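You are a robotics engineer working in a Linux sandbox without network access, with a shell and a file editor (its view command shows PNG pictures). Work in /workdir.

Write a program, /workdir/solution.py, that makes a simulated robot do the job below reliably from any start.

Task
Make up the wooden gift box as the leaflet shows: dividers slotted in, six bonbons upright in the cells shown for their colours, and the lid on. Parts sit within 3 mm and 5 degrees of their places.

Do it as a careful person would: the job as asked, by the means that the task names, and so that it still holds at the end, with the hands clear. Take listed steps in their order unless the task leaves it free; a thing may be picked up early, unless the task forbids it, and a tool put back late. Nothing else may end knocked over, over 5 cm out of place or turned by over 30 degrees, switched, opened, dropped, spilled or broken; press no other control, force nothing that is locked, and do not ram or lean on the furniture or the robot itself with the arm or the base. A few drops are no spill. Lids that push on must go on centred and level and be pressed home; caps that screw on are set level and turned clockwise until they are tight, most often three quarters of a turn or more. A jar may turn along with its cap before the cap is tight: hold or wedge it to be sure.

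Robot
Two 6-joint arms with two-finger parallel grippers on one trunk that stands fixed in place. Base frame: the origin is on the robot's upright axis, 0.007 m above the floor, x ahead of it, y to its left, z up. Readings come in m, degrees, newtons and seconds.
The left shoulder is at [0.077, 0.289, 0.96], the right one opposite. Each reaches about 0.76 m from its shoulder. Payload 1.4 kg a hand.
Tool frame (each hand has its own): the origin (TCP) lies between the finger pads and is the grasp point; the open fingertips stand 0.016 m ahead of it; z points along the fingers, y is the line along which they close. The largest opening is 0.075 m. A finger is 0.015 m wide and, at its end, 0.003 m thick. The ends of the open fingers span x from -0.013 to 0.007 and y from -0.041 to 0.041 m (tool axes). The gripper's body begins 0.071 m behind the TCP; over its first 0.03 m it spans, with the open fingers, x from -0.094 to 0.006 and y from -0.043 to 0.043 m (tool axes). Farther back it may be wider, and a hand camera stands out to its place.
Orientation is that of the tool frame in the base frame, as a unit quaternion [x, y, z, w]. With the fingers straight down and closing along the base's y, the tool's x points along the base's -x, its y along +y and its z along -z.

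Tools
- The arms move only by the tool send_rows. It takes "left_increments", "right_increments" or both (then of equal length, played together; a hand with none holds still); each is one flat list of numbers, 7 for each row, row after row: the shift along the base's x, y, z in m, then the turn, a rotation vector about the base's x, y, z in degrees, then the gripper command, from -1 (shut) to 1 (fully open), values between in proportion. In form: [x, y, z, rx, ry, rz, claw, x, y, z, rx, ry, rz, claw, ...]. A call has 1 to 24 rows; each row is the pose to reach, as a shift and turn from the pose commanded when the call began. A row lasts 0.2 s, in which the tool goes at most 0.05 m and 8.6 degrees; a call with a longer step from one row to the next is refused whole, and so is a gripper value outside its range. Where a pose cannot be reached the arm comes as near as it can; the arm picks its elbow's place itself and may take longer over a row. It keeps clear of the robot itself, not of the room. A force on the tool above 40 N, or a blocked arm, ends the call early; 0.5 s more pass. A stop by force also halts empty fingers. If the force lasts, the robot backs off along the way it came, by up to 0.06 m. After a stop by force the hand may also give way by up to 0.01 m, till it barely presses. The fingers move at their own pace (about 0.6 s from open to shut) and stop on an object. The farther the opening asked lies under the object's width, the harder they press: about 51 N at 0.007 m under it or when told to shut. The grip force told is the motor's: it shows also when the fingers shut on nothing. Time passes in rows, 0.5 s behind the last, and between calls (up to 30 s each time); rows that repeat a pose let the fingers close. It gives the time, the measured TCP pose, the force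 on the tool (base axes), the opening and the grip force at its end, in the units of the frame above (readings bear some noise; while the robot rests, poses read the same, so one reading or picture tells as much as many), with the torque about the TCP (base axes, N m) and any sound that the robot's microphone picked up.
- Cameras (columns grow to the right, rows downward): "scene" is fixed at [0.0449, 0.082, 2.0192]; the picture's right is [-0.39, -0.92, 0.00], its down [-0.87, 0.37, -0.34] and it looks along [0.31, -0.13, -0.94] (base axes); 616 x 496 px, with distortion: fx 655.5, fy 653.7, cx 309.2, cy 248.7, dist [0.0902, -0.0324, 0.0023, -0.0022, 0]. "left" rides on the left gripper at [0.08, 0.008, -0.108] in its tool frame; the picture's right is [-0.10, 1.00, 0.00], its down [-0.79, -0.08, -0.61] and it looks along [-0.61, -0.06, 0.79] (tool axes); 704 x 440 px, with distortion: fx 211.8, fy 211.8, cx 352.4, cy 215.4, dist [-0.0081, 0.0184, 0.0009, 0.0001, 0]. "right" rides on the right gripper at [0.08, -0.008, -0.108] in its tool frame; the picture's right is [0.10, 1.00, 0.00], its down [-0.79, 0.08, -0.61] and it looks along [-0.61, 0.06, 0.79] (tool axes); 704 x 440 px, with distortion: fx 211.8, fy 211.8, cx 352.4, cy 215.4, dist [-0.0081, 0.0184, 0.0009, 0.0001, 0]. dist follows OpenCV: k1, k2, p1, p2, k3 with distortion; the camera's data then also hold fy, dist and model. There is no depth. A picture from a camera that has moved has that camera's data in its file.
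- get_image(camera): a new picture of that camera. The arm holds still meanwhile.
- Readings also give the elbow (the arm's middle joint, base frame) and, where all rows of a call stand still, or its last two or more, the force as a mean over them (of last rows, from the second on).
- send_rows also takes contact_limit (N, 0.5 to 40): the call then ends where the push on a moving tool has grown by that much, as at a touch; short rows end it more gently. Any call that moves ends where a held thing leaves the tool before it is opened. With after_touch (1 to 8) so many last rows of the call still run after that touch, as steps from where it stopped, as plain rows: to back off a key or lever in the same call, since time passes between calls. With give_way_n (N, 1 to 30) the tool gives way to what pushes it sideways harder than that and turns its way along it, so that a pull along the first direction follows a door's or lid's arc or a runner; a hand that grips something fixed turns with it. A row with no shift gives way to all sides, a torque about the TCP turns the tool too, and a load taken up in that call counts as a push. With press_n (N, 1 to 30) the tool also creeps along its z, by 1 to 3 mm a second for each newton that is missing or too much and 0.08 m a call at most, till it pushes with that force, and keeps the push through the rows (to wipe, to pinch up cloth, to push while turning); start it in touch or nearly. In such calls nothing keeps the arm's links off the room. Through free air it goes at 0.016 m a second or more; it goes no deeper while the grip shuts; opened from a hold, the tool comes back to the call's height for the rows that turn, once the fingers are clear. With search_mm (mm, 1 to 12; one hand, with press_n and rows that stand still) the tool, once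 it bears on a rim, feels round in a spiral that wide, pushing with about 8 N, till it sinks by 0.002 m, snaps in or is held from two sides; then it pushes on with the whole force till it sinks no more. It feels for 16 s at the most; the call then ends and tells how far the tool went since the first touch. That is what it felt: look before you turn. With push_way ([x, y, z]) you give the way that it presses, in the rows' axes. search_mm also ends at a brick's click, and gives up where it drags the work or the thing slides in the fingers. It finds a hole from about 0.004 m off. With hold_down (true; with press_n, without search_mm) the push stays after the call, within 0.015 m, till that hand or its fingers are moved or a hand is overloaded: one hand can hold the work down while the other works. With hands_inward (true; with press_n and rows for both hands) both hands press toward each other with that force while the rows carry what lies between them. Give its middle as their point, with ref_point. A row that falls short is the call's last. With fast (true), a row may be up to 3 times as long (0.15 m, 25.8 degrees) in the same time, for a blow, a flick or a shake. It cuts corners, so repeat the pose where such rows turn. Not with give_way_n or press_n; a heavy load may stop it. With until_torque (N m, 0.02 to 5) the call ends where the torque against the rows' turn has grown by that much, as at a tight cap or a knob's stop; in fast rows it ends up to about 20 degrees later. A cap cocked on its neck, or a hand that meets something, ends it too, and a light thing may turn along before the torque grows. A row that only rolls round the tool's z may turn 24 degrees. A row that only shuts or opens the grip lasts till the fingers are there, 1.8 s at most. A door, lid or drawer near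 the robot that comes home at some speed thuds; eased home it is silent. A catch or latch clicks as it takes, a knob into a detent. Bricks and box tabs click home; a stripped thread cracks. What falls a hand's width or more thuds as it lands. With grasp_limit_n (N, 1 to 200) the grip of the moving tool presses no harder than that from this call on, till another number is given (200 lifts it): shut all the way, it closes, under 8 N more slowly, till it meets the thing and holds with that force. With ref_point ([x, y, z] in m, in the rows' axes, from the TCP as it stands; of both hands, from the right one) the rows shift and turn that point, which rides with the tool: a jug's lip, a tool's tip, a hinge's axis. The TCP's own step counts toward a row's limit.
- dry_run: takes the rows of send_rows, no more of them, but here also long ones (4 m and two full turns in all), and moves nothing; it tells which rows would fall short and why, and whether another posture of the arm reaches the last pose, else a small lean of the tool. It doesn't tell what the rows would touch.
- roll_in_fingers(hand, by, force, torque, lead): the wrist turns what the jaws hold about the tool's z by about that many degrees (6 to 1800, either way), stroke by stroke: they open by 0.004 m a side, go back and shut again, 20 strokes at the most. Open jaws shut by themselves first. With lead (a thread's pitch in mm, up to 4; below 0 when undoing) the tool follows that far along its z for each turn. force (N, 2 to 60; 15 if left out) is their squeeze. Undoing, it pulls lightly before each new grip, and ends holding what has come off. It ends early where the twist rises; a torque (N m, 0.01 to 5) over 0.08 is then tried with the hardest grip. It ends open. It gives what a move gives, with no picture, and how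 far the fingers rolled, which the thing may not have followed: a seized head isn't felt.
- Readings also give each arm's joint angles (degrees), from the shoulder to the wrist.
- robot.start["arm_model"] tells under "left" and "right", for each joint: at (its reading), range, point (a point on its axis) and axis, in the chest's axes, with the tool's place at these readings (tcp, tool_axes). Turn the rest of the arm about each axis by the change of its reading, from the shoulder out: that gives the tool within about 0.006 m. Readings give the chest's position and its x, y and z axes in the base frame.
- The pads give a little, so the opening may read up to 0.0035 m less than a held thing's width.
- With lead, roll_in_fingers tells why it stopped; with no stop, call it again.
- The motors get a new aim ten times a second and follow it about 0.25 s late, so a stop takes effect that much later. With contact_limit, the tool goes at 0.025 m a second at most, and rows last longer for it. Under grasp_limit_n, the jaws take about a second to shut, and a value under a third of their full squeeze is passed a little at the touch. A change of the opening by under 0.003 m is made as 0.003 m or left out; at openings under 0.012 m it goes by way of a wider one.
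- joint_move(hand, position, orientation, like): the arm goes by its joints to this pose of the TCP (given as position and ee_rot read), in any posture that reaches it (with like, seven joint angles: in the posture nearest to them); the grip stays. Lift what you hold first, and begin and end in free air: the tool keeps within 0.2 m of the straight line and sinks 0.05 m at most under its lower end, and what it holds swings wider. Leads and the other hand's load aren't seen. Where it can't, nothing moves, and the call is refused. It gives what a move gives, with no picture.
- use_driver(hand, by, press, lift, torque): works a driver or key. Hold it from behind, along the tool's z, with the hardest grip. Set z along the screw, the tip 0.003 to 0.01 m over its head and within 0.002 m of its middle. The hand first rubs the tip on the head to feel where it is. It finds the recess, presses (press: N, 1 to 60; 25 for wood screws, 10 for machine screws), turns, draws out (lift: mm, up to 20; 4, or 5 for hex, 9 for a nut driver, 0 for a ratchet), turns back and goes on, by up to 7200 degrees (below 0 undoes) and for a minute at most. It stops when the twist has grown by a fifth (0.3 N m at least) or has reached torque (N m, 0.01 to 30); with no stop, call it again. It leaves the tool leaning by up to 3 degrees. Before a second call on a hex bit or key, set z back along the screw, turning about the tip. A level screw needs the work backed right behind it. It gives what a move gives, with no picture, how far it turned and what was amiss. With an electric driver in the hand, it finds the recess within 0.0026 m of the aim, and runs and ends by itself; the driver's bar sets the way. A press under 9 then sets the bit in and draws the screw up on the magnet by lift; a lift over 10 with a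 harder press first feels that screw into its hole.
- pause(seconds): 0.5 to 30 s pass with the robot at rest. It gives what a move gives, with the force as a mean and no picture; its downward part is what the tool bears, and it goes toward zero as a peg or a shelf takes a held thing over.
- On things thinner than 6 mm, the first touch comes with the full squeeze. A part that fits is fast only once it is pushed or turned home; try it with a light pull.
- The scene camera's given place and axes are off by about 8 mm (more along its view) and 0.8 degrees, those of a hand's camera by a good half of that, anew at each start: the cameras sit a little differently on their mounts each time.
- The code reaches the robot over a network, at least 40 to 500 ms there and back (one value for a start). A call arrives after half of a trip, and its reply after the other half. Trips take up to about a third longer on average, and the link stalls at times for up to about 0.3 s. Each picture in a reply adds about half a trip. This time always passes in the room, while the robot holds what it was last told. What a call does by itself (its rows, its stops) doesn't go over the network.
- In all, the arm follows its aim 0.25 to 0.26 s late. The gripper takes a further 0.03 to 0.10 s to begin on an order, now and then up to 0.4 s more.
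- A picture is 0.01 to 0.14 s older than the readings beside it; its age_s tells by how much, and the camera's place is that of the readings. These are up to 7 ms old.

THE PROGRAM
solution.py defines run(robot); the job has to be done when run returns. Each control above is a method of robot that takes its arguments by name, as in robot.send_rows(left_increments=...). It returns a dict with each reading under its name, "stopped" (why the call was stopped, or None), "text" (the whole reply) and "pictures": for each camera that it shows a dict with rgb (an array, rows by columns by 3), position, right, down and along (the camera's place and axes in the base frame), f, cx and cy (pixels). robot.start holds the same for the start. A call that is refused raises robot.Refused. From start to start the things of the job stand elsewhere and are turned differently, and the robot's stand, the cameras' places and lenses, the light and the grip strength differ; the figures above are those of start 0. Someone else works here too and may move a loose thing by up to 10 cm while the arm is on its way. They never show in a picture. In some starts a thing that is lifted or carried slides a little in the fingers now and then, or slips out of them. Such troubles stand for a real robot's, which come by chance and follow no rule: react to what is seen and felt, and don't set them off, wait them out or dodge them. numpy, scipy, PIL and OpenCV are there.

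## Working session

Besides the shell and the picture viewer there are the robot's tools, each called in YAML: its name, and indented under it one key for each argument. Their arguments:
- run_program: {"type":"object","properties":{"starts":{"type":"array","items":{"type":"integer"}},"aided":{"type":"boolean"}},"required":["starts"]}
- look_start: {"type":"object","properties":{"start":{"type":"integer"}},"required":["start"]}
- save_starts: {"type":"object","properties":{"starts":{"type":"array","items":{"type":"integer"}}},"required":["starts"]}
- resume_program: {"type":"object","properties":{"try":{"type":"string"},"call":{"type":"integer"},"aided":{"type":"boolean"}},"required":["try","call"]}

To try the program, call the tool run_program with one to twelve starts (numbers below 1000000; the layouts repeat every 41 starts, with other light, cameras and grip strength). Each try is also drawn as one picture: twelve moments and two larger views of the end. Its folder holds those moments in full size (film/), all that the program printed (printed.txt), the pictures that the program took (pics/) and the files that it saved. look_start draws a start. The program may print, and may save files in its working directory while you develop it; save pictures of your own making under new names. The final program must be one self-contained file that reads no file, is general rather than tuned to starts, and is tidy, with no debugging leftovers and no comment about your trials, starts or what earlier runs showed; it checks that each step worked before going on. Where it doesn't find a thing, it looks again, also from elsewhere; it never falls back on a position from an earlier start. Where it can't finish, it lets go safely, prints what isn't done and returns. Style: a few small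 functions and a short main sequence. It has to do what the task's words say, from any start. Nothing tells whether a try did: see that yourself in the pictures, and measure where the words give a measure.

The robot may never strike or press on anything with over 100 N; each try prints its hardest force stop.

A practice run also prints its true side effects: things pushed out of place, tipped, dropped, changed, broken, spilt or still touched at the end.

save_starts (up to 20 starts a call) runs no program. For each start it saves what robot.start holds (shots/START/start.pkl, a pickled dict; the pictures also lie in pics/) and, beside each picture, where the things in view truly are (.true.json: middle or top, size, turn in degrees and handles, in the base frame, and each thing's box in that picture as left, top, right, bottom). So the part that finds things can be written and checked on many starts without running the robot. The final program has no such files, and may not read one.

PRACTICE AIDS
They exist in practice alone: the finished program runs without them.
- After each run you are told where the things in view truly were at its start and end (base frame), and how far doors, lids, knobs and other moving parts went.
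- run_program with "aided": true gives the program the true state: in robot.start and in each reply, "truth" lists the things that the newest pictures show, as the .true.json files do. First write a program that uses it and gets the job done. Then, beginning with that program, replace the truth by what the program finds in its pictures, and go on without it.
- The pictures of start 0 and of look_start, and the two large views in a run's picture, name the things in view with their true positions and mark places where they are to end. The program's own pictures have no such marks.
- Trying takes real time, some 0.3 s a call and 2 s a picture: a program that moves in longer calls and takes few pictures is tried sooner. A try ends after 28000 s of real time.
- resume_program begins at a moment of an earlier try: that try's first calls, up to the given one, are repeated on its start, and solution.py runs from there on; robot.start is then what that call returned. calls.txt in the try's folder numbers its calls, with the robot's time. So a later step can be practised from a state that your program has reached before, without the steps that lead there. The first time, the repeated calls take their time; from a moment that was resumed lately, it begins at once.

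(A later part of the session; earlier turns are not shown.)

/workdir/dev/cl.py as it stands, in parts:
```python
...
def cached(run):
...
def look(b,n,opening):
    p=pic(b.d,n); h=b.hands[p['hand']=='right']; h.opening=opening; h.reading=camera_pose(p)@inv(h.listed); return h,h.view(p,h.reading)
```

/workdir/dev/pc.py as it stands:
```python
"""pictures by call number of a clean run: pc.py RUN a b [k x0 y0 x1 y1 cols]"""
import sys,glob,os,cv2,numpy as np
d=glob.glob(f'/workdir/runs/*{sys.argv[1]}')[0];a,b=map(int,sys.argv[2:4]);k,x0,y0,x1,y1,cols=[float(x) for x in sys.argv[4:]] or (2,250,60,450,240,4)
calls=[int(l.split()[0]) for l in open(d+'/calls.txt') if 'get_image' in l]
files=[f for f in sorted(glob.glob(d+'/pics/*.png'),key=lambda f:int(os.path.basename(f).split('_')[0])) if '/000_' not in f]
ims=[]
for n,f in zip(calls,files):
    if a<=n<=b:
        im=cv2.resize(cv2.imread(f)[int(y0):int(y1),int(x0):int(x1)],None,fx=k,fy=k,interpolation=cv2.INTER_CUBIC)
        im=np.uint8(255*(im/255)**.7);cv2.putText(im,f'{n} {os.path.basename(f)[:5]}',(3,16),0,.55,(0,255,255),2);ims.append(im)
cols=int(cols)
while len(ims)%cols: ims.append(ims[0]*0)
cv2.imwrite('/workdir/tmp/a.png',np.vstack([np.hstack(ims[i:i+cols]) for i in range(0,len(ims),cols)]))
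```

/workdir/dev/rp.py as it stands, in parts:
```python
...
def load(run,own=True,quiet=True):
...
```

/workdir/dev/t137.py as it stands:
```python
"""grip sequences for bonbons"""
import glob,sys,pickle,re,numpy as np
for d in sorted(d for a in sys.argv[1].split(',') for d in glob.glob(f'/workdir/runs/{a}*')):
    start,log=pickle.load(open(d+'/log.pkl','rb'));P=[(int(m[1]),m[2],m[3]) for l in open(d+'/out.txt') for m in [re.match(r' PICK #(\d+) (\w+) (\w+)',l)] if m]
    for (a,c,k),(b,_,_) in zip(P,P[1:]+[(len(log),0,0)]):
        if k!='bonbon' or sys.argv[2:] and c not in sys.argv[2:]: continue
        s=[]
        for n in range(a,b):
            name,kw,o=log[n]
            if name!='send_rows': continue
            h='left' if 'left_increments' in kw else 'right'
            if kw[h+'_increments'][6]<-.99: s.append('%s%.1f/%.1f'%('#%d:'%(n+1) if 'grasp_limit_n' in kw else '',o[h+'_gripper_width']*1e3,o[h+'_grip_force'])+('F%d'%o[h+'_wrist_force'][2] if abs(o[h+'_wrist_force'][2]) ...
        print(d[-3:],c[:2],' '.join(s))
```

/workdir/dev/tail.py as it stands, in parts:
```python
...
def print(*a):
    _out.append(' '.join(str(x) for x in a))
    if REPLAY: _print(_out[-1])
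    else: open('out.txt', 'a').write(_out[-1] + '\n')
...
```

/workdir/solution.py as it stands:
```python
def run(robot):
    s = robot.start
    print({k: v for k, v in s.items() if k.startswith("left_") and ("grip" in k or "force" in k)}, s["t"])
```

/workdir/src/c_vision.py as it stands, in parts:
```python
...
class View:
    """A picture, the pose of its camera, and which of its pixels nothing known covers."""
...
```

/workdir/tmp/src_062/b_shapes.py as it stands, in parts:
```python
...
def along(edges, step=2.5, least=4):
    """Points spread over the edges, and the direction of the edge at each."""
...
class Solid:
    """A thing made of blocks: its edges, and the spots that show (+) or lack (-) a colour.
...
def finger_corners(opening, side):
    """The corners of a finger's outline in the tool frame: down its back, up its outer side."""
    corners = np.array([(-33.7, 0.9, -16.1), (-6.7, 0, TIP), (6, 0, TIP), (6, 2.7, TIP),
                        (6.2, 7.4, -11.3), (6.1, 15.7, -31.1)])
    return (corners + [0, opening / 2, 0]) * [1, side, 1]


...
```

resume_program:
  try: "070_start334"
  call: 335
  aided: true

```text
start 334: the program ran to its end; ended at 704 s after 0 calls; force stops 0; side effects: bonbon blueberry is still touched; picture: runs/073_start334/film.png
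truly, at the start (base frame, m): wooden gift box middle [0.384, 0.113, 0.763], turned 172.0 degrees; long divider middle [0.278, 0.37, 0.764], turned -11.0 degrees; short divider middle [0.27, 0.33, 0.764], turned -11.0 degrees; short divider middle [0.263, 0.291, 0.764], turned -11.0 degrees; brown bonbon middle [0.314, -0.033, 0.76], turned 94.0 degrees; purple bonbon middle [0.372, -0.03, 0.76], turned 94.0 degrees; green bonbon middle [0.375, -0.088, 0.76], turned 94.0 degrees; orange bonbon middle [0.43, -0.026, 0.76], turned 94.0 degrees; pink bonbon middle [0.433, -0.084, 0.76], turned 94.0 degrees; white bonbon middle [0.491, -0.08, 0.76], turned 94.0 degrees; gift box lid middle [0.5, 0.367, 0.758], turned 80.0 degrees; slat rack middle [0.27, 0.33, 0.752], turned -101.0 degrees; blue bonbon middle [0.488, -0.022, 0.76], turned 94.0 degrees; bonbon dish middle [0.402, -0.057, 0.747], turned -86.0 degrees; yellow bonbon middle [0.317, -0.091, 0.76], turned 94.0 degrees; gift box leaflet middle [0.739, 0.199, 0.876], turned -98.0 degrees
truly, at the end (base frame, m): wooden gift box middle [0.376, 0.124, 0.763], turned 172.0 degrees; long divider middle [0.376, 0.124, 0.757], turned -8.0 degrees; short divider middle [0.397, 0.121, 0.757], turned -98.0 degrees; short divider middle [0.353, 0.127, 0.757], turned -98.0 degrees; brown bonbon middle [0.374, 0.104, 0.761], turned 161.0 degrees; purple bonbon middle [0.423, 0.141, 0.761], turned 86.0 degrees; green bonbon middle [0.328, 0.108, 0.761], turned 87.0 degrees; orange bonbon middle [0.334, 0.153, 0.761], turned 90.0 degrees; pink bonbon middle [0.417, 0.096, 0.761], turned 87.0 degrees; white bonbon middle [0.38, 0.147, 0.761], turned -179.0 degrees; gift box lid middle [0.5, 0.367, 0.758], turned 80.0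 degrees; blue bonbon middle [0.488, -0.022, 0.76], turned 94.0 degrees; bonbon dish middle [0.402, -0.057, 0.747], turned -86.0 degrees; slat rack middle [0.27, 0.329, 0.752], turned -101.0 degrees; yellow bonbon middle [0.317, -0.091, 0.76], turned 94.0 degrees; gift box leaflet middle [0.739, 0.199, 0.876], turned -98.0 degrees
{'left_wrist_force': [0.8, 0.9, 0.7], 'left_mean force': [0.0, 0.2, 0.33], 'left_gripper_width': 0.0284, 'left_grip_force': 1.7} 703.9
```

resume_program:
  try: "070_start334"
  call: 334
  aided: true

```text
start 334: the program ran to its end; ended at 703 s after 0 calls; force stops 0; side effects: bonbon blueberry is still touched; picture: runs/074_start334/film.png
truly, at the start (base frame, m): wooden gift box middle [0.384, 0.113, 0.763], turned 172.0 degrees; long divider middle [0.278, 0.37, 0.764], turned -11.0 degrees; short divider middle [0.27, 0.33, 0.764], turned -11.0 degrees; short divider middle [0.263, 0.291, 0.764], turned -11.0 degrees; brown bonbon middle [0.314, -0.033, 0.76], turned 94.0 degrees; purple bonbon middle [0.372, -0.03, 0.76], turned 94.0 degrees; green bonbon middle [0.375, -0.088, 0.76], turned 94.0 degrees; orange bonbon middle [0.43, -0.026, 0.76], turned 94.0 degrees; pink bonbon middle [0.433, -0.084, 0.76], turned 94.0 degrees; white bonbon middle [0.491, -0.08, 0.76], turned 94.0 degrees; gift box lid middle [0.5, 0.367, 0.758], turned 80.0 degrees; slat rack middle [0.27, 0.33, 0.752], turned -101.0 degrees; blue bonbon middle [0.488, -0.022, 0.76], turned 94.0 degrees; bonbon dish middle [0.402, -0.057, 0.747], turned -86.0 degrees; yellow bonbon middle [0.317, -0.091, 0.76], turned 94.0 degrees; gift box leaflet middle [0.739, 0.199, 0.876], turned -98.0 degrees
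truly, at the end (base frame, m): wooden gift box middle [0.376, 0.124, 0.763], turned 172.0 degrees; long divider middle [0.376, 0.124, 0.757], turned -8.0 degrees; short divider middle [0.397, 0.121, 0.757], turned -98.0 degrees; short divider middle [0.353, 0.127, 0.757], turned -98.0 degrees; brown bonbon middle [0.374, 0.104, 0.761], turned 161.0 degrees; purple bonbon middle [0.423, 0.141, 0.761], turned 86.0 degrees; green bonbon middle [0.328, 0.108, 0.761], turned 87.0 degrees; orange bonbon middle [0.334, 0.153, 0.761], turned 90.0 degrees; pink bonbon middle [0.417, 0.096, 0.761], turned 87.0 degrees; white bonbon middle [0.38, 0.147, 0.761], turned -179.0 degrees; gift box lid middle [0.5, 0.367, 0.758], turned 80.0 degrees; blue bonbon middle [0.488, -0.022, 0.76], turned 94.0 degrees; bonbon dish middle [0.402, -0.057, 0.747], turned -86.0 degrees; slat rack middle [0.27, 0.329, 0.752], turned -101.0 degrees; yellow bonbon middle [0.317, -0.091, 0.76], turned 94.0 degrees; gift box leaflet middle [0.739, 0.199, 0.876], turned -98.0 degrees
{'left_wrist_force': [0.8, 0.9, 0.7], 'left_mean force': [-0.09, 0.25, 0.37], 'left_gripper_width': 0.0284, 'left_grip_force': 1.7} 702.7
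```

```bash
cd /workdir && cat > dev/t165.py <<'E'
"""release sequences"""
import glob,sys,pickle,re,numpy as np
R=[]
for d in sorted(glob.glob('/workdir/runs/0[56]*')):
    try: start,log=pickle.load(open(d+'/log.pkl','rb'))
    except Exception: continue
    if 'keep firmly there' not in open(d+'/solution.py').read(): continue
    last={}
    for n,(name,kw,o) in enumerate(log):
        if name!='send_rows': continue
        h='left' if 'left_increments' in kw else 'right';c=(kw[h+'_increments'][6]+1)*37.5
        if kw.get('grasp_limit_n')==1 and 29<c<33 and h in last and last[h][0]<1:
            seq=[];m=n
            while m<len(log) and log[m][0]=='send_rows' and h+'_increments' in log[m][1]:
                seq.append((round(log[m][2][h+'_gripper_width']*1e3,1),log[m][2][h+'_grip_force']));m+=1
            R.append((d[-12:],n+1,last[h][1:],round(c,1),seq))
        last[h]=(c,round(o[h+'_gripper_width']*1e3,1),o[h+'_grip_force'])
print(len(R))
a=np.array([(r[2][1],r[4][0][0]-r[3],r[4][1][0]-r[3],r[4][-1][0]-r[3]) for r in R])
for lo,hi in((0,2),(2,3),(3,3.5),(3.5,4),(4,4.5),(4.5,9)):
    s=a[(a[:,0]>=lo)&(a[:,0]<hi)]
    if len(s): print(lo,len(s),np.percentile(s[:,1:],[0,5,50,95,100],axis=0).T.round(1).tolist())
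for r in R:
    if min(s[0] for s in r[4])<r[3]-1 or max(s[0] for s in r[4])>r[3]+1.5: print(r)
E
python3 dev/t165.py | cut -c1-200 | head -70
```

```text
230
0 38 [[0.0, 0.0, 0.2, 0.3, 0.4], [0.0, 0.0, 0.2, 0.3, 0.4], [0.0, 0.0, 0.2, 0.3, 0.4]]
2 64 [[-0.3, 0.0, 0.2, 0.4, 0.4], [-0.3, 0.0, 0.2, 0.4, 0.4], [-0.3, 0.0, 0.2, 0.4, 0.4]]
3 50 [[-0.2, 0.0, 0.2, 0.4, 0.4], [-0.2, 0.0, 0.2, 0.4, 0.4], [-0.2, 0.0, 0.2, 0.4, 0.4]]
3.5 47 [[-0.5, 0.0, 0.2, 0.4, 0.4], [-0.5, 0.0, 0.2, 0.4, 0.4], [-0.1, 0.1, 0.2, 0.4, 0.4]]
4 15 [[-0.3, -0.1, 0.2, 0.4, 0.4], [-0.3, -0.1, 0.2, 0.4, 0.4], [-0.3, -0.1, 0.3, 0.4, 0.4]]
4.5 16 [[-0.4, -0.4, 0.2, 0.4, 0.4], [-0.4, -0.4, 0.2, 0.3, 0.4], [-0.4, -0.4, 0.2, 0.3, 0.4]]
```

resume_program:
  try: "070_start334"
  call: 337
  aided: true

```text
start 334: the program ran to its end; ended at 707 s after 0 calls; force stops 0; side effects: bonbon blueberry is still touched; picture: runs/075_start334/film.png
truly, at the start (base frame, m): wooden gift box middle [0.384, 0.113, 0.763], turned 172.0 degrees; long divider middle [0.278, 0.37, 0.764], turned -11.0 degrees; short divider middle [0.27, 0.33, 0.764], turned -11.0 degrees; short divider middle [0.263, 0.291, 0.764], turned -11.0 degrees; brown bonbon middle [0.314, -0.033, 0.76], turned 94.0 degrees; purple bonbon middle [0.372, -0.03, 0.76], turned 94.0 degrees; green bonbon middle [0.375, -0.088, 0.76], turned 94.0 degrees; orange bonbon middle [0.43, -0.026, 0.76], turned 94.0 degrees; pink bonbon middle [0.433, -0.084, 0.76], turned 94.0 degrees; white bonbon middle [0.491, -0.08, 0.76], turned 94.0 degrees; gift box lid middle [0.5, 0.367, 0.758], turned 80.0 degrees; slat rack middle [0.27, 0.33, 0.752], turned -101.0 degrees; blue bonbon middle [0.488, -0.022, 0.76], turned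 94.0 degrees; bonbon dish middle [0.402, -0.057, 0.747], turned -86.0 degrees; yellow bonbon middle [0.317, -0.091, 0.76], turned 94.0 degrees; gift box leaflet middle [0.739, 0.199, 0.876], turned -98.0 degrees
truly, at the end (base frame, m): wooden gift box middle [0.376, 0.124, 0.763], turned 172.0 degrees; long divider middle [0.376, 0.124, 0.757], turned -8.0 degrees; short divider middle [0.397, 0.121, 0.757], turned -98.0 degrees; short divider middle [0.353, 0.127, 0.757], turned -98.0 degrees; brown bonbon middle [0.374, 0.104, 0.761], turned 161.0 degrees; purple bonbon middle [0.421, 0.141, 0.801], turned 86.0 degrees; green bonbon middle [0.328, 0.108, 0.761], turned 87.0 degrees; orange bonbon middle [0.334, 0.153, 0.761], turned 90.0 degrees; pink bonbon middle [0.417, 0.096, 0.761], turned 87.0 degrees; white bonbon middle [0.38, 0.147, 0.761], turned -179.0 degrees; gift box lid middle [0.5, 0.367, 0.758], turned 80.0 degrees; blue bonbon middle [0.488, -0.022, 0.76], turned 94.0 degrees; bonbon dish middle [0.402, -0.057, 0.747], turned -86.0 degrees; slat rack middle [0.27, 0.329, 0.752], turned -101.0 degrees; yellow bonbon middle [0.317, -0.091, 0.76], turned 94.0 degrees; gift box leaflet middle [0.739, 0.199, 0.876], turned -98.0 degrees
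{'left_wrist_force': [-0.3, -0.1, -1.3], 'left_gripper_width': 0.0284, 'left_grip_force': 3.1} 706.5
```

```bash
cd /workdir && for x in x9 x10 x11 x13; do echo "== $x"; cat dev/$x.py | cut -c1-200; done; ls -d runs/05[6-9]* runs/06[0-5]* | tr '\n' ' '
```

```text
== x9


_ib, _off = insert_bonbon, set()
def insert_bonbon(bench, hand, seat):
    if hand.held.name == 'brown bonbon' and not _off:
        _off.add(1); seat = seat @ shift(x=-3.5)
    _ib(bench, hand, seat)
_feas = is_feasible
_mr = make_room
def is_feasible(bench, part):
    if part.name == 'orange bonbon' and 2 not in _off:
        _off.add(2); persist(carry, bench, bench.box, best_place(bench, bench.box)[1]); bench.mishaps += 1
    return _feas(bench, part)
== x10

_pk0, _ib, _true_pts, _rng = pick, insert_bonbon, {}, np.random.default_rng(5)
def pick(bench, thing, plan):
    if thing.round and thing.name not in _true_pts:
        _true_pts[thing.name] = thing.shape.points
        k = 1 + _rng.choice([-1, -1, 1]) * _rng.uniform(0.02, 0.04)
        print(' SCALE', thing.name, round(k, 3))
        thing.shape.points = (thing.shape.points - [0, 0, 14]) * k + [0, 0, 14]
    _pk0(bench, thing, plan)
def insert_bonbon(bench, hand, seat):
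    thing = hand.held
    try: _ib(bench, hand, seat)
    finally: thing.shape.points = _true_pts[thing.name]
== x11
import re, pickle, time
def run(robot):
    robot = robot.r
    h = Hand(robot, "left", 1); o = Hand(robot, "right", -1)
    o.travel(station(o, PARKED), 900)
    rng = np.random.default_rng(0); res = []; t0 = time.time()
    while len(res) < 450:
        y, z, yaw, tilt = rng.uniform(-120, 380), rng.uniform(740, 830), rng.uniform(-170, 110), rng.uniform(-5, 42)
        P = hand_pose(0, y, z, yaw, tilt); cx = moved(P, [(80, 0, -108), (-94, 43, -85), (-94, -43, -85)])[:, 0].min()
        xs = np.arange(235, 139, -4)[:24]
        some = np.array([shift(x - cx) @ P for x in xs])
        if slack(1, some[0]) < 3: continue
        turns = Rotation.from_matrix((some @ inv(h.command))[:, :3, :3]).as_rotvec(degrees=True)
        rows = np.c_[(some - h.command)[:, :3, 3] / 1000, turns, [1] * len(some)]
        try: t = robot.dry_run(left_increments=rows.ravel().tolist())["text"]
        except robot.Refused as e: t = 'REF ' + str(e)
        res.append(((y, z, yaw, tilt), some, t))
    pickle.dump(res, open('probe.pkl', 'wb'))
== x13


def run(robot):
    bench = Bench(robot, [*dividers(), *bonbons(), box_lid()])
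    persist(survey, bench); rng = np.random.default_rng(int(bench.table * 100))
    for part, cmd in zip(bench.bonbons, (27.5, 0) * 3):
        all_holds = part.holds; low = 0
        for roll in list(rng.permutation(3)) * 2:
            part.holds = all_holds[7 * roll:7 * roll + 7]
            if low > 12: break
            try:
                plan = min((Plan(h, turn(z=a), hold, np.eye(4)) for h in bench.hands for hold in part.holds for a in range(0, 360, 30)), key=lambda p: strain(p.hand, part.pose @ p.facing @ p.hold.tool
                hand = plan.hand; _Q['facing'] = plan.facing
                approach(bench, part, plan)
                for i in range(12):
                    hand.grip(SNUG); w, t = hand.opening, REC.t
                    hand.grip(cmd, GENTLY); a = hand.opening, hand.squeeze, REC.t - t
                    if cmd: hand.grip(0, GENTLY)
                    print(' EXP', part.name[:2], roll, i, '%.1f %.1f %.1f %.1f %.1f %.1f %.2f' % (cmd, hand.opening, hand.squeeze, w, *a))
                    low += hand.opening < 26.5
                    hand.grip(40, GENTLY)
            except (Trouble, Impossible) as e: print(' BAD', part.name, e)
            hand.grip(44, GENTLY)
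            with suppress(Trouble): hand.glide(shift(z=45) @ hand.tool)
runs/056_start280 runs/056_start284 runs/057_start290 runs/057_start291 runs/057_start292 runs/057_start293 runs/057_start294 runs/058_start291 runs/058_start292 runs/058_start293 runs/058_start295 runs/058_start296 runs/059_start291 runs/059_start292 runs/059_start293 runs/059_start294 runs/059_start296 runs/060_start292 runs/060_start294 runs/060_start296 runs/061_start209 runs/061_start294 runs/061_start296 runs/061_start297 runs/061_start298 runs/062_start299 runs/062_start300 runs/062_start301 runs/062_start302 runs/062_start303 runs/062_start304 runs/062_start305 runs/062_start306 runs/062_start307 runs/062_start308 runs/063_start308 runs/064_start308 runs/064_start309 runs/064_start310 runs/065_start308 runs/065_start309 runs/065_start310 
```

```bash
cd /workdir && python3 dev/t137.py 066,068 | cut -c1-190 | awk 'NR<=50'
```

```text
311 gr #146:27.6/4.2 #148:28.3/3.1 28.3/2.8 28.3/2.5 28.3/2.1 28.3/2.5 28.3/2.9 28.3/2.5 28.3/2.3
311 br #180:28.5/1.9 28.5/1.3 28.5/1.8 28.5/1.7 28.5/1.7 28.5/1.7
311 pi #204:28.1/2.4 28.1/3.7 28.1/3.2 28.1/3.6 28.1/3.3 28.1/3.2 28.1/2.8
311 pi #235:27.8/4.2 #237:28.3/2.6 28.3/3.0 28.3/2.3 28.3/2.5 28.3/2.5 28.3/2.3 28.3/3.0
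311 or #288:28.1/3.7 28.1/3.4 28.1/3.5 28.1/3.9 28.1/3.7 28.1/3.4 28.1/3.4
311 wh #318:27.6/3.8 27.6/4.3 27.6/3.1 27.6/3.6 27.6/3.5 27.6/4.0 27.6/3.2
311 pu #348:27.6/5.2 #350:28.3/3.0 28.3/3.8 28.3/3.0 28.3/3.1 28.3/2.9 28.3/3.4
312 gr #139:27.9/4.3 #141:27.8/4.8 #143:28.3/3.0 28.3/3.5 28.3/2.7 28.3/2.7 28.3/2.7 28.3/3.0
312 br #171:28.1/3.9 28.1/3.7 28.1/3.6 28.1/3.7 28.1/4.5 28.1/3.7 28.1/3.3 28.1/3.8
312 pi #200:27.9/4.6 #202:27.8/4.8 #204:27.8/5.5 #206:28.3/2.7 28.3/3.2 28.3/3.3 28.3/3.0 28.3/3.3 28.3/2.7
312 or #230:28.6/1.9 28.6/2.1 28.6/2.3 28.6/2.0 28.6/2.5 28.6/1.9 28.6/1.7 28.6/2.4
312 wh #259:28.3/2.6 28.2/2.8 28.2/2.7 28.2/2.8 28.2/3.3 28.2/2.6 28.2/3.3 28.2/2.8 28.2/3.3
312 pu #288:28.1/3.8 28.1/3.8 28.1/4.2 28.1/3.7 28.1/4.1 28.1/3.7 28.1/3.8
313 gr #118:28.2/1.6 28.2/2.1 28.2/1.9 28.2/1.7 28.2/2.0 28.2/1.5 28.2/1.5
313 br #144:28.6/1.3 28.6/1.4 28.6/1.4 28.6/1.5 28.6/2.0 28.6/2.0
313 pi #167:28.1/2.3 28.1/3.0 28.1/2.7 28.1/2.6 28.1/2.4 28.1/2.4 28.1/2.3
313 or #192:27.7/3.5 27.7/4.2 27.7/3.7 27.7/4.1 27.7/4.4 27.7/4.5 27.7/3.8
313 wh 
313 wh #222:28.2/3.1 28.2/3.0 28.2/2.6 28.2/3.1 28.2/2.3 28.2/2.7
313 pu #277:27.9/4.1 27.9/4.5 27.9/4.3 27.9/4.7 27.9/4.7 27.9/4.5 27.9/4.6
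314 gr #128:28.2/1.7 28.2/1.8 28.2/2.3 28.2/1.9 28.2/2.0 28.2/1.9
314 br #153:27.9/3.3 27.9/3.3 27.9/3.0 27.9/3.5 27.9/3.7 27.9/3.0 27.9/3.2 27.9/3.7 27.9/3.5
314 br #185:27.6/4.3 #187:28.2/2.8 28.2/2.7 28.2/2.6 28.2/2.1 28.2/3.0 28.2/2.3 28.2/2.5 28.2/2.9 28.2/2.8
314 pi #228:28.5/2.4 28.5/2.3 28.5/1.7 28.5/0.8 28.5/0.8 28.5/1.3
314 or #255:27.9/3.8 27.9/3.1 27.9/3.4 27.9/3.8 27.9/3.1 27.9/2.7
314 wh #280:27.6/3.4 27.6/3.6 27.6/3.2 27.6/3.5 27.6/3.5 27.6/3.1 27.6/3.5
314 pu #308:28.2/3.3 28.2/3.4 28.2/4.0 28.2/4.0 28.2/3.7 28.2/3.8 28.2/3.2
315 gr #121:28.5/2.0 28.5/1.7 28.5/1.5 28.5/1.9 28.5/2.2 28.5/2.4 28.5/1.9 28.5/2.3
315 br #152:27.7/2.3 27.7/2.2 27.7/2.4 27.7/1.9 27.7/1.8 27.7/2.2 27.7/2.3 27.7/2.2 27.7/2.4
315 pi #185:27.7/4.8 #187:28.1/2.4 28.1/2.7 28.1/2.7 28.1/3.1 28.1/3.2 28.1/2.9 28.1/3.3 28.1/3.1
315 or #216:27.7/3.6 27.7/3.9 27.7/3.8 27.7/3.9 27.7/4.1 27.7/3.0 27.7/4.0 27.7/3.7 27.7/3.7
315 wh #250:28.1/1.7 28.1/1.4 28.1/0.2 28.1/1.3 28.1/1.0 28.1/1.1
315 pu #282:27.7/3.8 27.7/3.3 27.7/3.4 27.7/3.3 27.7/3.4 27.7/3.4 27.7/3.8
315 pu #308:28.1/1.7 28.1/1.9 28.1/1.9 28.1/1.6 28.1/2.2 28.1/1.7 28.1/1.8
316 gr #140:28.5/3.2 28.5/3.1 28.5/3.0 28.5/3.0 28.5/2.7 28.5/2.6 28.5/3.6
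316 br #166:28.1/3.2 28.1/3.7 28.1/3.3 28.1/3.6 28.1/3.3 28.1/3.4 28.1/3.7
316 pi #192:28.5/2.5 28.5/2.9 28.5/2.2 28.5/3.1 28.5/2.7 28.5/3.0 28.5/2.9 28.5/2.9 28.5/2.3 28.5/2.6
316 or #223:28.2/3.5 28.2/3.8 28.2/3.8 28.2/3.9 28.2/3.8 28.2/3.7 28.2/3.5
316 wh #256:27.9/4.3 #258:28.3/2.5 28.3/2.4 28.3/2.4 28.3/3.1 28.3/2.5 28.3/2.5 28.3/2.8 28.3/2.6 28.3/2.7 28.3/2.2
316 pu #293:28.8/3.0 28.8/2.9 28.8/3.4 28.8/3.1 28.8/2.7 28.8/2.7 28.8/2.9 28.8/2.8
316 pu #325:29.0/1.6 29.0/1.3 6.6/0.1 #328:0.0/43.2 0.0/43.8 0.0/43.7
316 pu #344:28.4/2.0 28.4/2.3 28.4/2.5 28.4/2.2 28.4/2.0 28.4/2.8 28.4/2.6 28.4/1.9 28.4/1.9 28.4/1.7
316 gr #395:28.4/2.7 28.4/2.8 28.4/2.9 28.4/3.0 28.3/2.5 28.3/2.0 28.3/3.3 28.3/2.9 28.3/2.7
316 br #449:28.5/0.9 28.6/1.7 28.6/2.2 28.6/0.9 28.6/1.9 28.6/1.6 28.6/1.5 28.6/0.9
316 or #504:28.6/1.6 28.6/1.8 28.6/2.2 28.6/1.4 28.6/1.7 28.6/1.9 28.6/1.9 28.6/1.7 28.6/2.1 28.6/1.6
316 wh #571:28.8/0.7 28.8/1.4 28.8/0.7 28.8/0.6 28.8/0.6 28.8/1.5 28.8/0.8 28.8/1.2
317 gr #121:27.6/4.4 #123:27.6/4.7 #125:27.6/4.7 #127:28.3/3.3 28.3/2.8 28.3/3.3 28.3/3.3 28.3/2.8 28.3/2.7 28.3/2.7
317 br #158:27.6/4.5 #160:27.6/4.1 27.6/4.7 27.6/4.5 27.6/4.8 27.6/4.8 27.6/4.2 27.6/4.7
317 pi #199:28.0/3.8 28.0/4.6 28.0/3.9 28.0/3.8 28.0/3.8 28.0/4.0 28.0/4.4
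317 or #245:27.6/3.6 27.6/3.6 27.6/4.1 27.6/4.2 27.6/4.2 27.6/3.7 27.6/3.9 27.6/3.8 27.6/3.9
```

```bash
cd /workdir && python3 - <<'E'
import glob,numpy as np,collections
for r in ('059','060'):
  for f in sorted(glob.glob(f'runs/{r}*/out.txt')):
    L=[l.split() for l in open(f) if l.startswith(' EXP')]
    D=collections.defaultdict(list)
    for l in L: D[l[1]].append([float(x) for x in l[2:]])
    print(f[5:17],len(L),L[0] if L else '')
    for k,v in D.items():
        v=np.array(v);print('   ',k,len(v),np.percentile(v[:,2:],[0,50,100],axis=0).T.round(1).tolist())
E
diff <(sed -n '/^def run(robot)/,/development only/p' runs/059_start291/solution.py) <(sed -n '/^def run(robot)/,/development only/p' runs/060_start292/solution.py) | cut -c1-200
```

```text
059_start291 390 ['EXP', 'gr', '2', '0', '-3.6', '-1.1', '-1.8', '31.0', '27.8', '4.2', '1.50']
    gr 30 [[-7.9, 0.4, 3.5], [-2.0, 0.1, 5.7], [-5.7, 0.0, 6.2], [30.6, 31.1, 31.7], [24.3, 25.6, 28.4], [0.6, 3.0, 8.2], [1.5, 1.7, 2.1]]
    br 90 [[-17.8, -1.1, 3.3], [-1.6, -0.1, 1.7], [-6.6, -1.7, 1.4], [30.7, 31.2, 31.9], [0.0, 28.1, 29.0], [0.0, 2.7, 42.2], [1.3, 1.5, 6.1]]
    pi 30 [[-13.5, -0.0, 3.0], [-11.4, -0.5, 0.9], [-4.7, 0.2, 6.8], [30.1, 30.9, 31.7], [0.0, 26.4, 28.9], [0.3, 3.8, 39.3], [1.4, 1.6, 3.1]]
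    or 90 [[-18.5, -1.1, 3.2], [-1.4, 0.6, 2.8], [-6.9, -1.9, 7.8], [30.7, 31.1, 31.8], [21.9, 27.9, 31.8], [0.4, 2.7, 6.1], [1.3, 1.5, 7.0]]
    wh 60 [[-9.3, -1.1, 2.9], [-1.2, 0.6, 1.9], [-5.7, -2.2, 0.9], [30.7, 31.2, 31.8], [23.0, 28.1, 29.0], [0.7, 2.3, 16.2], [1.3, 1.5, 2.1]]
    pu 90 [[-7.7, -1.4, 4.4], [-0.9, 0.4, 3.8], [-6.5, -1.5, 8.1], [30.7, 31.2, 32.4], [23.8, 27.9, 32.4], [0.6, 2.8, 5.3], [1.3, 1.5, 6.2]]
059_start292 360 ['EXP', 'gr', '2', '0', '-4.3', '0.1', '-3.6', '31.0', '27.9', '5.0', '1.50']
    gr 60 [[-4.8, -0.2, 3.7], [-2.6, 0.1, 1.7], [-5.3, -2.5, 1.4], [30.7, 31.1, 31.8], [26.9, 27.9, 28.9], [0.7, 2.7, 5.4], [1.2, 1.4, 1.9]]
    br 90 [[-5.9, -0.2, 3.3], [-1.4, -0.0, 1.9], [-6.2, -2.0, 3.8], [30.7, 31.2, 31.7], [24.6, 25.8, 28.8], [0.5, 3.6, 18.2], [1.4, 1.6, 4.9]]
    pi 60 [[-6.1, 0.0, 3.0], [-1.5, 0.4, 8.1], [-6.0, -0.8, 2.9], [30.0, 31.1, 31.7], [23.5, 26.2, 28.3], [0.1, 3.8, 18.7], [1.2, 1.5, 2.3]]
    or 30 [[-2.7, -0.4, 2.9], [-0.9, 0.3, 1.9], [-4.7, -2.1, 0.7], [30.7, 31.2, 31.7], [27.6, 28.2, 29.1], [1.4, 3.4, 4.9], [1.2, 1.4, 1.5]]
    wh 60 [[-5.1, -0.2, 3.3], [-2.0, -0.0, 1.1], [-5.5, -2.4, 1.9], [30.7, 31.1, 31.7], [26.6, 28.0, 28.7], [1.0, 2.7, 6.2], [1.3, 1.5, 2.0]]
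    pu 60 [[-4.9, -0.2, 3.9], [-1.9, 0.1, 1.0], [-6.0, -2.3, 3.4], [30.7, 31.2, 31.7], [24.7, 27.4, 29.0], [0.6, 3.8, 19.8], [1.4, 1.5, 2.4]]
059_start293 210 ['EXP', 'gr', '1', '0', '-2.2', '0.2', '2.2', '31.0', '28.5', '2.3', '1.60']
    gr 90 [[-5.2, 1.7, 9.8], [-8.1, 0.3, 12.5], [-5.1, -0.6, 11.4], [30.1, 31.0, 31.7], [22.1, 27.2, 28.8], [0.4, 3.5, 6.5], [1.4, 1.6, 6.2]]
    or 60 [[-5.1, -0.4, 2.8], [-1.7, 0.2, 2.0], [-6.1, -2.6, 1.1], [30.7, 31.0, 31.8], [26.2, 28.0, 28.8], [0.6, 2.5, 5.3], [1.3, 1.6, 2.3]]
    pu 60 [[-6.8, -0.8, 11.4], [-4.6, 0.6, 9.1], [-5.8, -1.9, 4.2], [30.6, 31.0, 31.7], [22.1, 26.5, 29.0], [0.4, 3.8, 19.6], [1.4, 1.8, 4.2]]
059_start294 338 ['EXP', 'gr', '2', '0', '-2.3', '-1.0', '-3.9', '31.0', '27.8', '4.0', '1.50']
    gr 60 [[-9.4, -0.3, 3.0], [-3.4, -0.1, 0.9], [-5.1, -1.3, 6.3], [30.7, 31.3, 31.9], [22.0, 25.6, 31.9], [0.6, 4.0, 16.8], [1.3, 1.7, 6.1]]
    br 54 [[-2.7, -0.4, 3.1], [-1.6, 0.1, 2.3], [-5.6, -2.0, 2.1], [30.7, 31.3, 31.9], [23.5, 25.5, 28.7], [0.1, 3.0, 21.6], [1.3, 1.6, 2.2]]
    pi 44 [[-11.7, -0.2, 5.9], [-9.8, 0.1, 8.7], [-3.1, 0.2, 6.3], [30.7, 31.6, 33.6], [20.3, 25.2, 32.5], [0.2, 2.3, 19.7], [1.5, 2.1, 6.2]]
    or 30 [[-5.6, -0.5, 3.4], [-2.2, -0.3, 1.4], [-5.3, -1.8, 3.7], [30.7, 31.3, 31.9], [24.4, 27.8, 28.7], [0.3, 3.3, 6.2], [1.4, 1.5, 2.6]]
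    wh 60 [[-13.4, 0.0, 4.6], [-1.2, -0.1, 1.5], [-5.8, -0.8, 6.1], [30.7, 31.3, 32.5], [20.6, 27.8, 32.5], [1.0, 3.0, 17.1], [1.3, 1.5, 6.1]]
    pu 90 [[-8.3, -0.2, 3.2], [-2.6, 0.0, 3.2], [-7.2, -1.9, 9.6], [30.7, 31.3, 31.9], [24.1, 27.8, 28.7], [0.1, 2.8, 4.7], [1.3, 1.5, 2.1]]
059_start296 338 ['EXP', 'gr', '2', '0', '-2.8', '-0.9', '1.2', '31.0', '27.7', '4.0', '1.50']
    gr 30 [[-3.6, -0.3, 2.6], [-0.9, -0.1, 1.2], [-6.2, -1.9, 1.6], [30.7, 31.4, 31.7], [23.1, 28.1, 29.0], [1.0, 3.4, 18.1], [1.5, 1.5, 2.0]]
    br 68 [[-5.2, -0.0, 3.2], [-1.8, -0.1, 2.0], [-8.7, -1.8, 2.7], [30.7, 31.0, 31.7], [23.1, 27.1, 29.0], [0.4, 3.6, 20.8], [1.5, 1.6, 2.3]]
    pi 90 [[-3.7, -0.2, 3.2], [-1.7, 0.0, 1.8], [-5.9, -2.1, 1.5], [30.7, 31.2, 31.7], [27.4, 28.1, 29.0], [0.3, 3.0, 5.5], [1.3, 1.5, 1.9]]
    or 60 [[-11.5, 0.2, 3.3], [-1.6, 0.0, 1.7], [-6.2, -1.7, 10.2], [30.7, 31.4, 31.7], [23.1, 28.1, 29.0], [1.2, 3.4, 6.2], [1.3, 1.5, 2.3]]
    wh 30 [[-7.0, 0.8, 3.8], [-5.6, 0.2, 2.8], [-4.7, -0.0, 3.2], [30.7, 31.4, 31.7], [23.1, 25.7, 28.7], [1.1, 3.0, 5.4], [1.5, 1.7, 2.2]]
    pu 60 [[-11.3, -0.6, 15.1], [-4.8, 0.0, 2.4], [-6.1, -1.0, 6.8], [30.7, 31.4, 32.3], [24.4, 28.1, 32.3], [0.2, 2.5, 15.0], [1.5, 1.6, 6.3]]
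060_start292 306 ['EXP', 'gr', '1', '0', '-0.5', '-0.4', '-3.5', '31.0', '27.7', '4.0', '1.50']
    gr 54 [[-3.6, -0.2, 3.4], [-1.9, -0.0, 1.5], [-4.1, -1.3, 1.2], [30.7, 31.2, 31.8], [27.5, 28.2, 28.9], [0.3, 3.0, 5.4], [1.2, 1.4, 1.7]]
    br 54 [[-4.2, -0.7, 3.0], [-1.4, -0.1, 1.0], [-5.6, -1.9, 1.5], [30.7, 31.1, 31.9], [27.4, 28.0, 29.0], [0.2, 2.7, 4.4], [1.2, 1.4, 1.6]]
    pi 36 [[-3.2, 0.2, 3.0], [-1.2, 0.0, 1.1], [-4.0, -1.6, 1.3], [30.7, 31.1, 31.7], [27.4, 28.0, 28.8], [0.1, 3.6, 5.9], [1.2, 1.3, 1.6]]
    or 54 [[-3.4, -0.1, 3.1], [-1.8, 0.1, 1.3], [-3.5, -1.7, 1.3], [30.7, 31.2, 31.7], [27.6, 28.0, 28.6], [1.3, 3.2, 5.0], [1.2, 1.4, 1.5]]
    wh 54 [[-4.8, -0.4, 3.2], [-0.9, 0.0, 0.6], [-3.5, -1.6, 1.1], [30.7, 31.2, 31.9], [27.5, 28.2, 29.1], [0.1, 3.0, 5.2], [1.2, 1.4, 1.6]]
    pu 54 [[-4.3, -0.4, 5.5], [-1.4, 0.1, 1.6], [-5.4, -1.4, 3.8], [30.7, 31.2, 32.0], [27.4, 28.0, 29.0], [0.7, 3.0, 5.7], [1.1, 1.2, 1.6]]
060_start294 282 ['EXP', 'gr', '0', '0', '-1.8', '-0.6', '-0.4', '31.0', '28.4', '2.0', '1.50']
    gr 24 [[-2.4, -0.6, 3.0], [-1.0, 0.2, 1.6], [-3.9, -1.5, 0.4], [30.7, 31.2, 31.9], [24.1, 27.8, 28.7], [0.0, 2.8, 4.6], [1.3, 1.5, 2.1]]
    br 54 [[-3.8, 0.8, 3.4], [-1.9, 0.2, 1.6], [-4.3, -1.2, 5.3], [30.7, 31.3, 31.9], [25.2, 27.8, 28.7], [0.0, 2.8, 9.8], [1.3, 1.5, 2.2]]
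    pi 54 [[-4.4, -0.1, 3.6], [-1.5, -0.0, 1.9], [-3.8, -1.3, 1.5], [30.7, 31.3, 31.9], [26.1, 27.8, 29.0], [0.5, 2.6, 9.1], [1.0, 1.3, 2.0]]
    or 42 [[-3.1, -0.3, 3.1], [-1.9, -0.1, 1.3], [-4.2, -1.8, 1.0], [30.7, 31.3, 31.9], [24.6, 28.1, 28.7], [0.0, 2.7, 8.8], [1.3, 1.5, 1.9]]
    wh 54 [[-3.7, -0.1, 2.9], [-1.2, -0.2, 0.7], [-4.2, -1.2, 1.1], [30.7, 31.3, 31.9], [23.5, 27.8, 28.7], [0.0, 2.8, 7.4], [1.3, 1.5, 2.0]]
    pu 54 [[-3.4, 0.5, 4.6], [-2.8, 0.0, 2.1], [-4.1, -1.0, 1.5], [30.7, 31.3, 31.6], [26.7, 27.8, 28.7], [0.3, 2.6, 5.9], [1.1, 1.3, 1.8]]
060_start296 282 ['EXP', 'gr', '2', '0', '-0.4', '-0.2', '-0.3', '31.0', '28.4', '2.7', '1.50']
    gr 12 [[-2.6, -0.2, 3.0], [-0.2, 0.2, 0.7], [-4.0, -1.3, 0.3], [30.7, 31.4, 31.7], [24.8, 26.7, 28.4], [0.0, 1.4, 4.7], [1.3, 1.5, 1.7]]
    br 54 [[-3.8, -0.3, 3.9], [-0.7, 0.2, 1.8], [-4.0, -1.6, 1.5], [30.7, 31.4, 31.7], [27.4, 28.1, 28.7], [0.7, 2.5, 4.5], [1.3, 1.5, 1.7]]
    pi 54 [[-3.0, -0.7, 3.7], [-1.8, 0.1, 0.7], [-4.5, -1.5, 0.6], [30.7, 31.2, 31.7], [27.7, 28.1, 28.7], [1.1, 3.3, 5.9], [1.3, 1.3, 1.7]]
    or 54 [[-3.5, -0.0, 2.6], [-1.4, 0.2, 1.6], [-4.0, -1.5, 0.8], [30.7, 31.4, 31.7], [27.4, 28.1, 28.7], [0.7, 3.5, 4.8], [1.3, 1.5, 1.7]]
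    wh 54 [[-6.1, 0.1, 3.3], [-2.2, 0.0, 1.2], [-3.6, -1.7, 0.5], [30.7, 31.2, 31.7], [27.4, 28.1, 28.7], [1.0, 3.3, 5.5], [1.3, 1.5, 1.7]]
    pu 54 [[-3.5, -0.6, 2.9], [-1.4, -0.0, 2.2], [-4.0, -0.9, 2.0], [30.7, 31.0, 31.7], [26.4, 28.1, 29.0], [0.6, 2.7, 8.9], [1.1, 1.3, 2.0]]
18c18
<     for part in bench.bonbons:
---
>     for part, cmd in zip(bench.bonbons, (26, 26.7, 27.4) * 2):
26c26
<                 for i, (x, z) in enumerate(rng.permutation(grid([-2.5, 0, 2.5], [1.5, 0, -1.5, -3, -4.5]))):
---
>                 for i, (x, z) in enumerate(rng.permutation(grid([-2.5, 0, 2.5], [0.5, -1, -2.5]))):
29c29
<                     if i % 4 == 0: observe(bench, hand, part)
---
>                     if i % 3 == 0: observe(bench, hand, part)
33c33
<                         hand.grip(0, GENTLY)
---
>                         hand.grip(cmd, GENTLY)
```

```bash
cd /workdir/dev && ls ../runs/072_start334/pics | head; cat > t166.py <<'E'
from cl import *
b=cached('070_start334')
def opening(n,d=None):
    if d: b.d=d
    h,v=look(b,n,28); v=View(v.picture,h.mount); best=[]
    gaps=[]
    for side in(-1,1):
        c=finger_corners(28,side)[::side];F=Solid([[(0,0,90),(1,1,91)]],list(zip(c,c[1:])),[]);F.points,F.ways=along(F.edges,least=10)
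        T,q=fit(v,F,np.eye(4),(.01,2,.01,.01,.01,.01),(3,2,1.5));gaps.append(T[1,3])
    return 28+gaps[1]-gaps[0]
for ns in ('212 214 216 218 220','281 283 285 287 289','367 369 371 373 376 380'):
    print([(n,round(opening(n),2)) for n in ns.split()])
print(opening('000_left','/workdir/runs/072_start334'))
E
timeout 500 python3 t166.py
```

```text
378_left.json
378_left.png
[('212', np.float64(28.12)), ('214', np.float64(28.13)), ('216', np.float64(28.07)), ('218', np.float64(28.06)), ('220', np.float64(28.13))]
[('281', np.float64(28.47)), ('283', np.float64(28.42)), ('285', np.float64(28.49)), ('287', np.float64(28.37)), ('289', np.float64(28.46))]
[('367', np.float64(24.37)), ('369', np.float64(24.37)), ('371', np.float64(24.34)), ('373', np.float64(24.39)), ('376', np.float64(24.4)), ('380', np.float64(30.42))]Traceback (most recent call last):
  File "/workdir/dev/t166.py", line 13, in <module>
    print(opening('000_left','/workdir/runs/072_start334'))
          ~~~~~~~^^^^^^^^^^^^^^^^^^^^^^^^^^^^^^^^^^^^^^^^^
  File "/workdir/dev/t166.py", line 5, in opening
    h,v=look(b,n,28); v=View(v.picture,h.mount); best=[]
        ~~~~^^^^^^^^
  File "/workdir/dev/cl.py", line 33, in look
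    p=pic(b.d,n); h=b.hands[p['hand']=='right']; h.opening=opening; h.reading=camera_pose(p)@inv(h.listed); return h,h.view(p,h.reading)
  File "/workdir/dev/cl.py", line 4, in pic
    f=glob.glob(f'{d}/pics/{n}*.png')[0]; j=json.load(open(f[:-4]+'.json')); j['rgb']=cv2.imread(f)[...,::-1].copy(); j['hand']='left' if 'left' in f else 'right'; return j
      ~~~~~~~~~~~~~~~~~~~~~~~~~~~~~~~^^^
IndexError: list index out of range
```

```bash
cd /workdir && sed -n '/^def run(robot)/,/development only/p' runs/059_start291/solution.py | sed -n 14,45p | cut -c1-220; python3 - <<'E'
import glob,numpy as np,collections
for r in ('059','060'):
  V=np.array([[float(x) for x in l.split()[2:]] for f in sorted(glob.glob(f'runs/{r}*/out.txt')) for l in open(f) if l.startswith(' EXP')])
  print(r,len(V))
  for lo,hi in ((20,23),(23,24),(24,24.5),(24.5,25),(25,25.5),(25.5,26),(26,26.5),(26.5,27),(27,27.5),(27.5,28),(28,29.5)):
    s=V[(V[:,6]>=lo)&(V[:,6]<hi)]
    if len(s): print(lo,len(s),np.percentile(s[:,7],[5,50,90,99,100]).round(1),'n>7',(s[:,7]>7).sum(),'dt',np.percentile(s[:,8],[5,50,95]))
E
```

```text
def run(robot):
    bench = Bench(robot, [*dividers(), *bonbons(), box_lid()])
    persist(survey, bench); rng = np.random.default_rng(int(bench.table * 100))
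    for part in bench.bonbons:
        all_holds = part.holds
        for roll in rng.permutation(3):
            part.holds = all_holds[7 * roll:7 * roll + 7]
            try:
                plan = best_plan(bench, part, part.pose) if 0 else min((Plan(h, turn(z=a), hold, np.eye(4)) for h in bench.hands for hold in part.holds for a in range(0, 360, 15)), key=lambda p: strain(p.hand, part.pose 
                hand = plan.hand; _Q['facing'] = plan.facing
                approach(bench, part, plan)
                for i, (x, z) in enumerate(rng.permutation(grid([-2.5, 0, 2.5], [1.5, 0, -1.5, -3, -4.5]))):
                    hand.grip(44, GENTLY)
                    hand.settle(part.pose @ plan.facing @ shift(x, 0, z - 0.6) @ plan.hold.tool)
                    if i % 4 == 0: observe(bench, hand, part)
                    e = offsets_of(inv(part.pose @ plan.facing) @ hand.tool @ hand.grasp)
                    for k in range(2):
                        hand.grip(SNUG); w, t = hand.opening, REC.t
                        hand.grip(0, GENTLY)
                        print(' EXP', part.name[:2], roll, k, '%.1f %.1f %.1f %.1f %.1f %.1f %.2f' % (*e[:3], w, hand.opening, hand.squeeze, REC.t - t))
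            except (Trouble, Impossible) as e: print(' BAD', part.name, e)
            hand.grip(44, GENTLY)
            with suppress(Trouble): hand.glide(shift(z=45) @ hand.tool)


# ---- development only
def run(robot):
    global REC
    REC = _Rec(robot); t0 = _time.process_time()
    try: _run(REC)
    except Exception: print(_tb.format_exc())
059 1636
20 23 [ 0.6  5.  13.2 19.1 19.7] n>7 3 dt [1.7  2.1  3.19]
23 28 [ 3.7  5.  17.4 21.1 21.6] n>7 6 dt [1.7 1.9 2.3]
24 27 [ 1.4  2.8  6.6 15.6 15.8] n>7 3 dt [1.63 1.7  2.1 ]
24.5 72 [ 0.9  4.   6.3 19.2 19.3] n>7 5 dt [1.6 1.7 2.3]
25 118 [ 1.2  4.2  5.7 19.8 20.8] n>7 5 dt [1.5   1.7   2.215]
25.5 108 [1.5 4.  5.5 6.3 6.8] n>7 0 dt [1.4 1.7 2.5]
26 58 [2.5 4.6 5.6 6.  6.1] n>7 0 dt [1.585 1.75  3.775]
26.5 9 [0.6 5.3 5.7 5.9 5.9] n>7 0 dt [1.58 2.   2.26]
27 98 [0.6 2.4 4.  5.9 6.2] n>7 0 dt [1.4 1.5 2. ]
27.5 430 [1.6 3.6 4.9 5.5 6. ] n>7 0 dt [1.4 1.5 1.7]
28 600 [0.9 2.3 3.7 4.7 5.2] n>7 0 dt [1.4 1.5 1.6]
060 870
23 1 [7.4 7.4 7.4 7.4 7.4] n>7 1 dt [1.9 1.9 1.9]
24 2 [0.1 0.1 0.1 0.1 0.1] n>7 0 dt [2.005 2.05  2.095]
24.5 5 [0.  0.  0.1 0.1 0.1] n>7 0 dt [1.34 1.5  1.5 ]
25 3 [0.  0.1 4.3 5.2 5.3] n>7 0 dt [1.3  1.3  1.48]
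25.5 4 [0.  0.2 2.6 3.5 3.6] n>7 0 dt [1.53 1.7  1.87]
26 6 [0.  8.9 9.4 9.8 9.8] n>7 4 dt [1.55 1.85 2.15]
26.5 3 [5.5 5.9 6.  6.  6. ] n>7 0 dt [1.31 1.4  1.49]
27 60 [2.6 3.6 4.  4.7 4.9] n>7 0 dt [1.1   1.3   1.605]
27.5 300 [2.  3.7 4.7 5.5 5.9] n>7 0 dt [1.2 1.4 1.6]
28 486 [0.8 2.4 3.6 4.5 5.9] n>7 0 dt [1.2 1.4 1.6]
```

```bash
cd /workdir && python3 dev/pc.py 070_start334 320 325 6 300 160 400 230 2 && cp tmp/a.png tmp/b1.png && python3 dev/pc.py 070_start334 239 244 6 300 160 400 230 2 && cp tmp/a.png tmp/b2.png && python3 dev/pc.py 070_start334 333 333 6 300 160 400 230 1 && python3 - <<'E'
import cv2,numpy as np
r=cv2.resize(cv2.imread('runs/072_start334/pics/378_left.png')[160:230,300:400],None,fx=6,fy=6,interpolation=cv2.INTER_CUBIC);r=np.uint8(255*(r/255)**.7)
cv2.imwrite('tmp/a.png',np.vstack([cv2.imread('tmp/b1.png'),cv2.imread('tmp/b2.png'),np.hstack([cv2.imread('tmp/a.png'),r])]))
E
```

```text
(no output)
```

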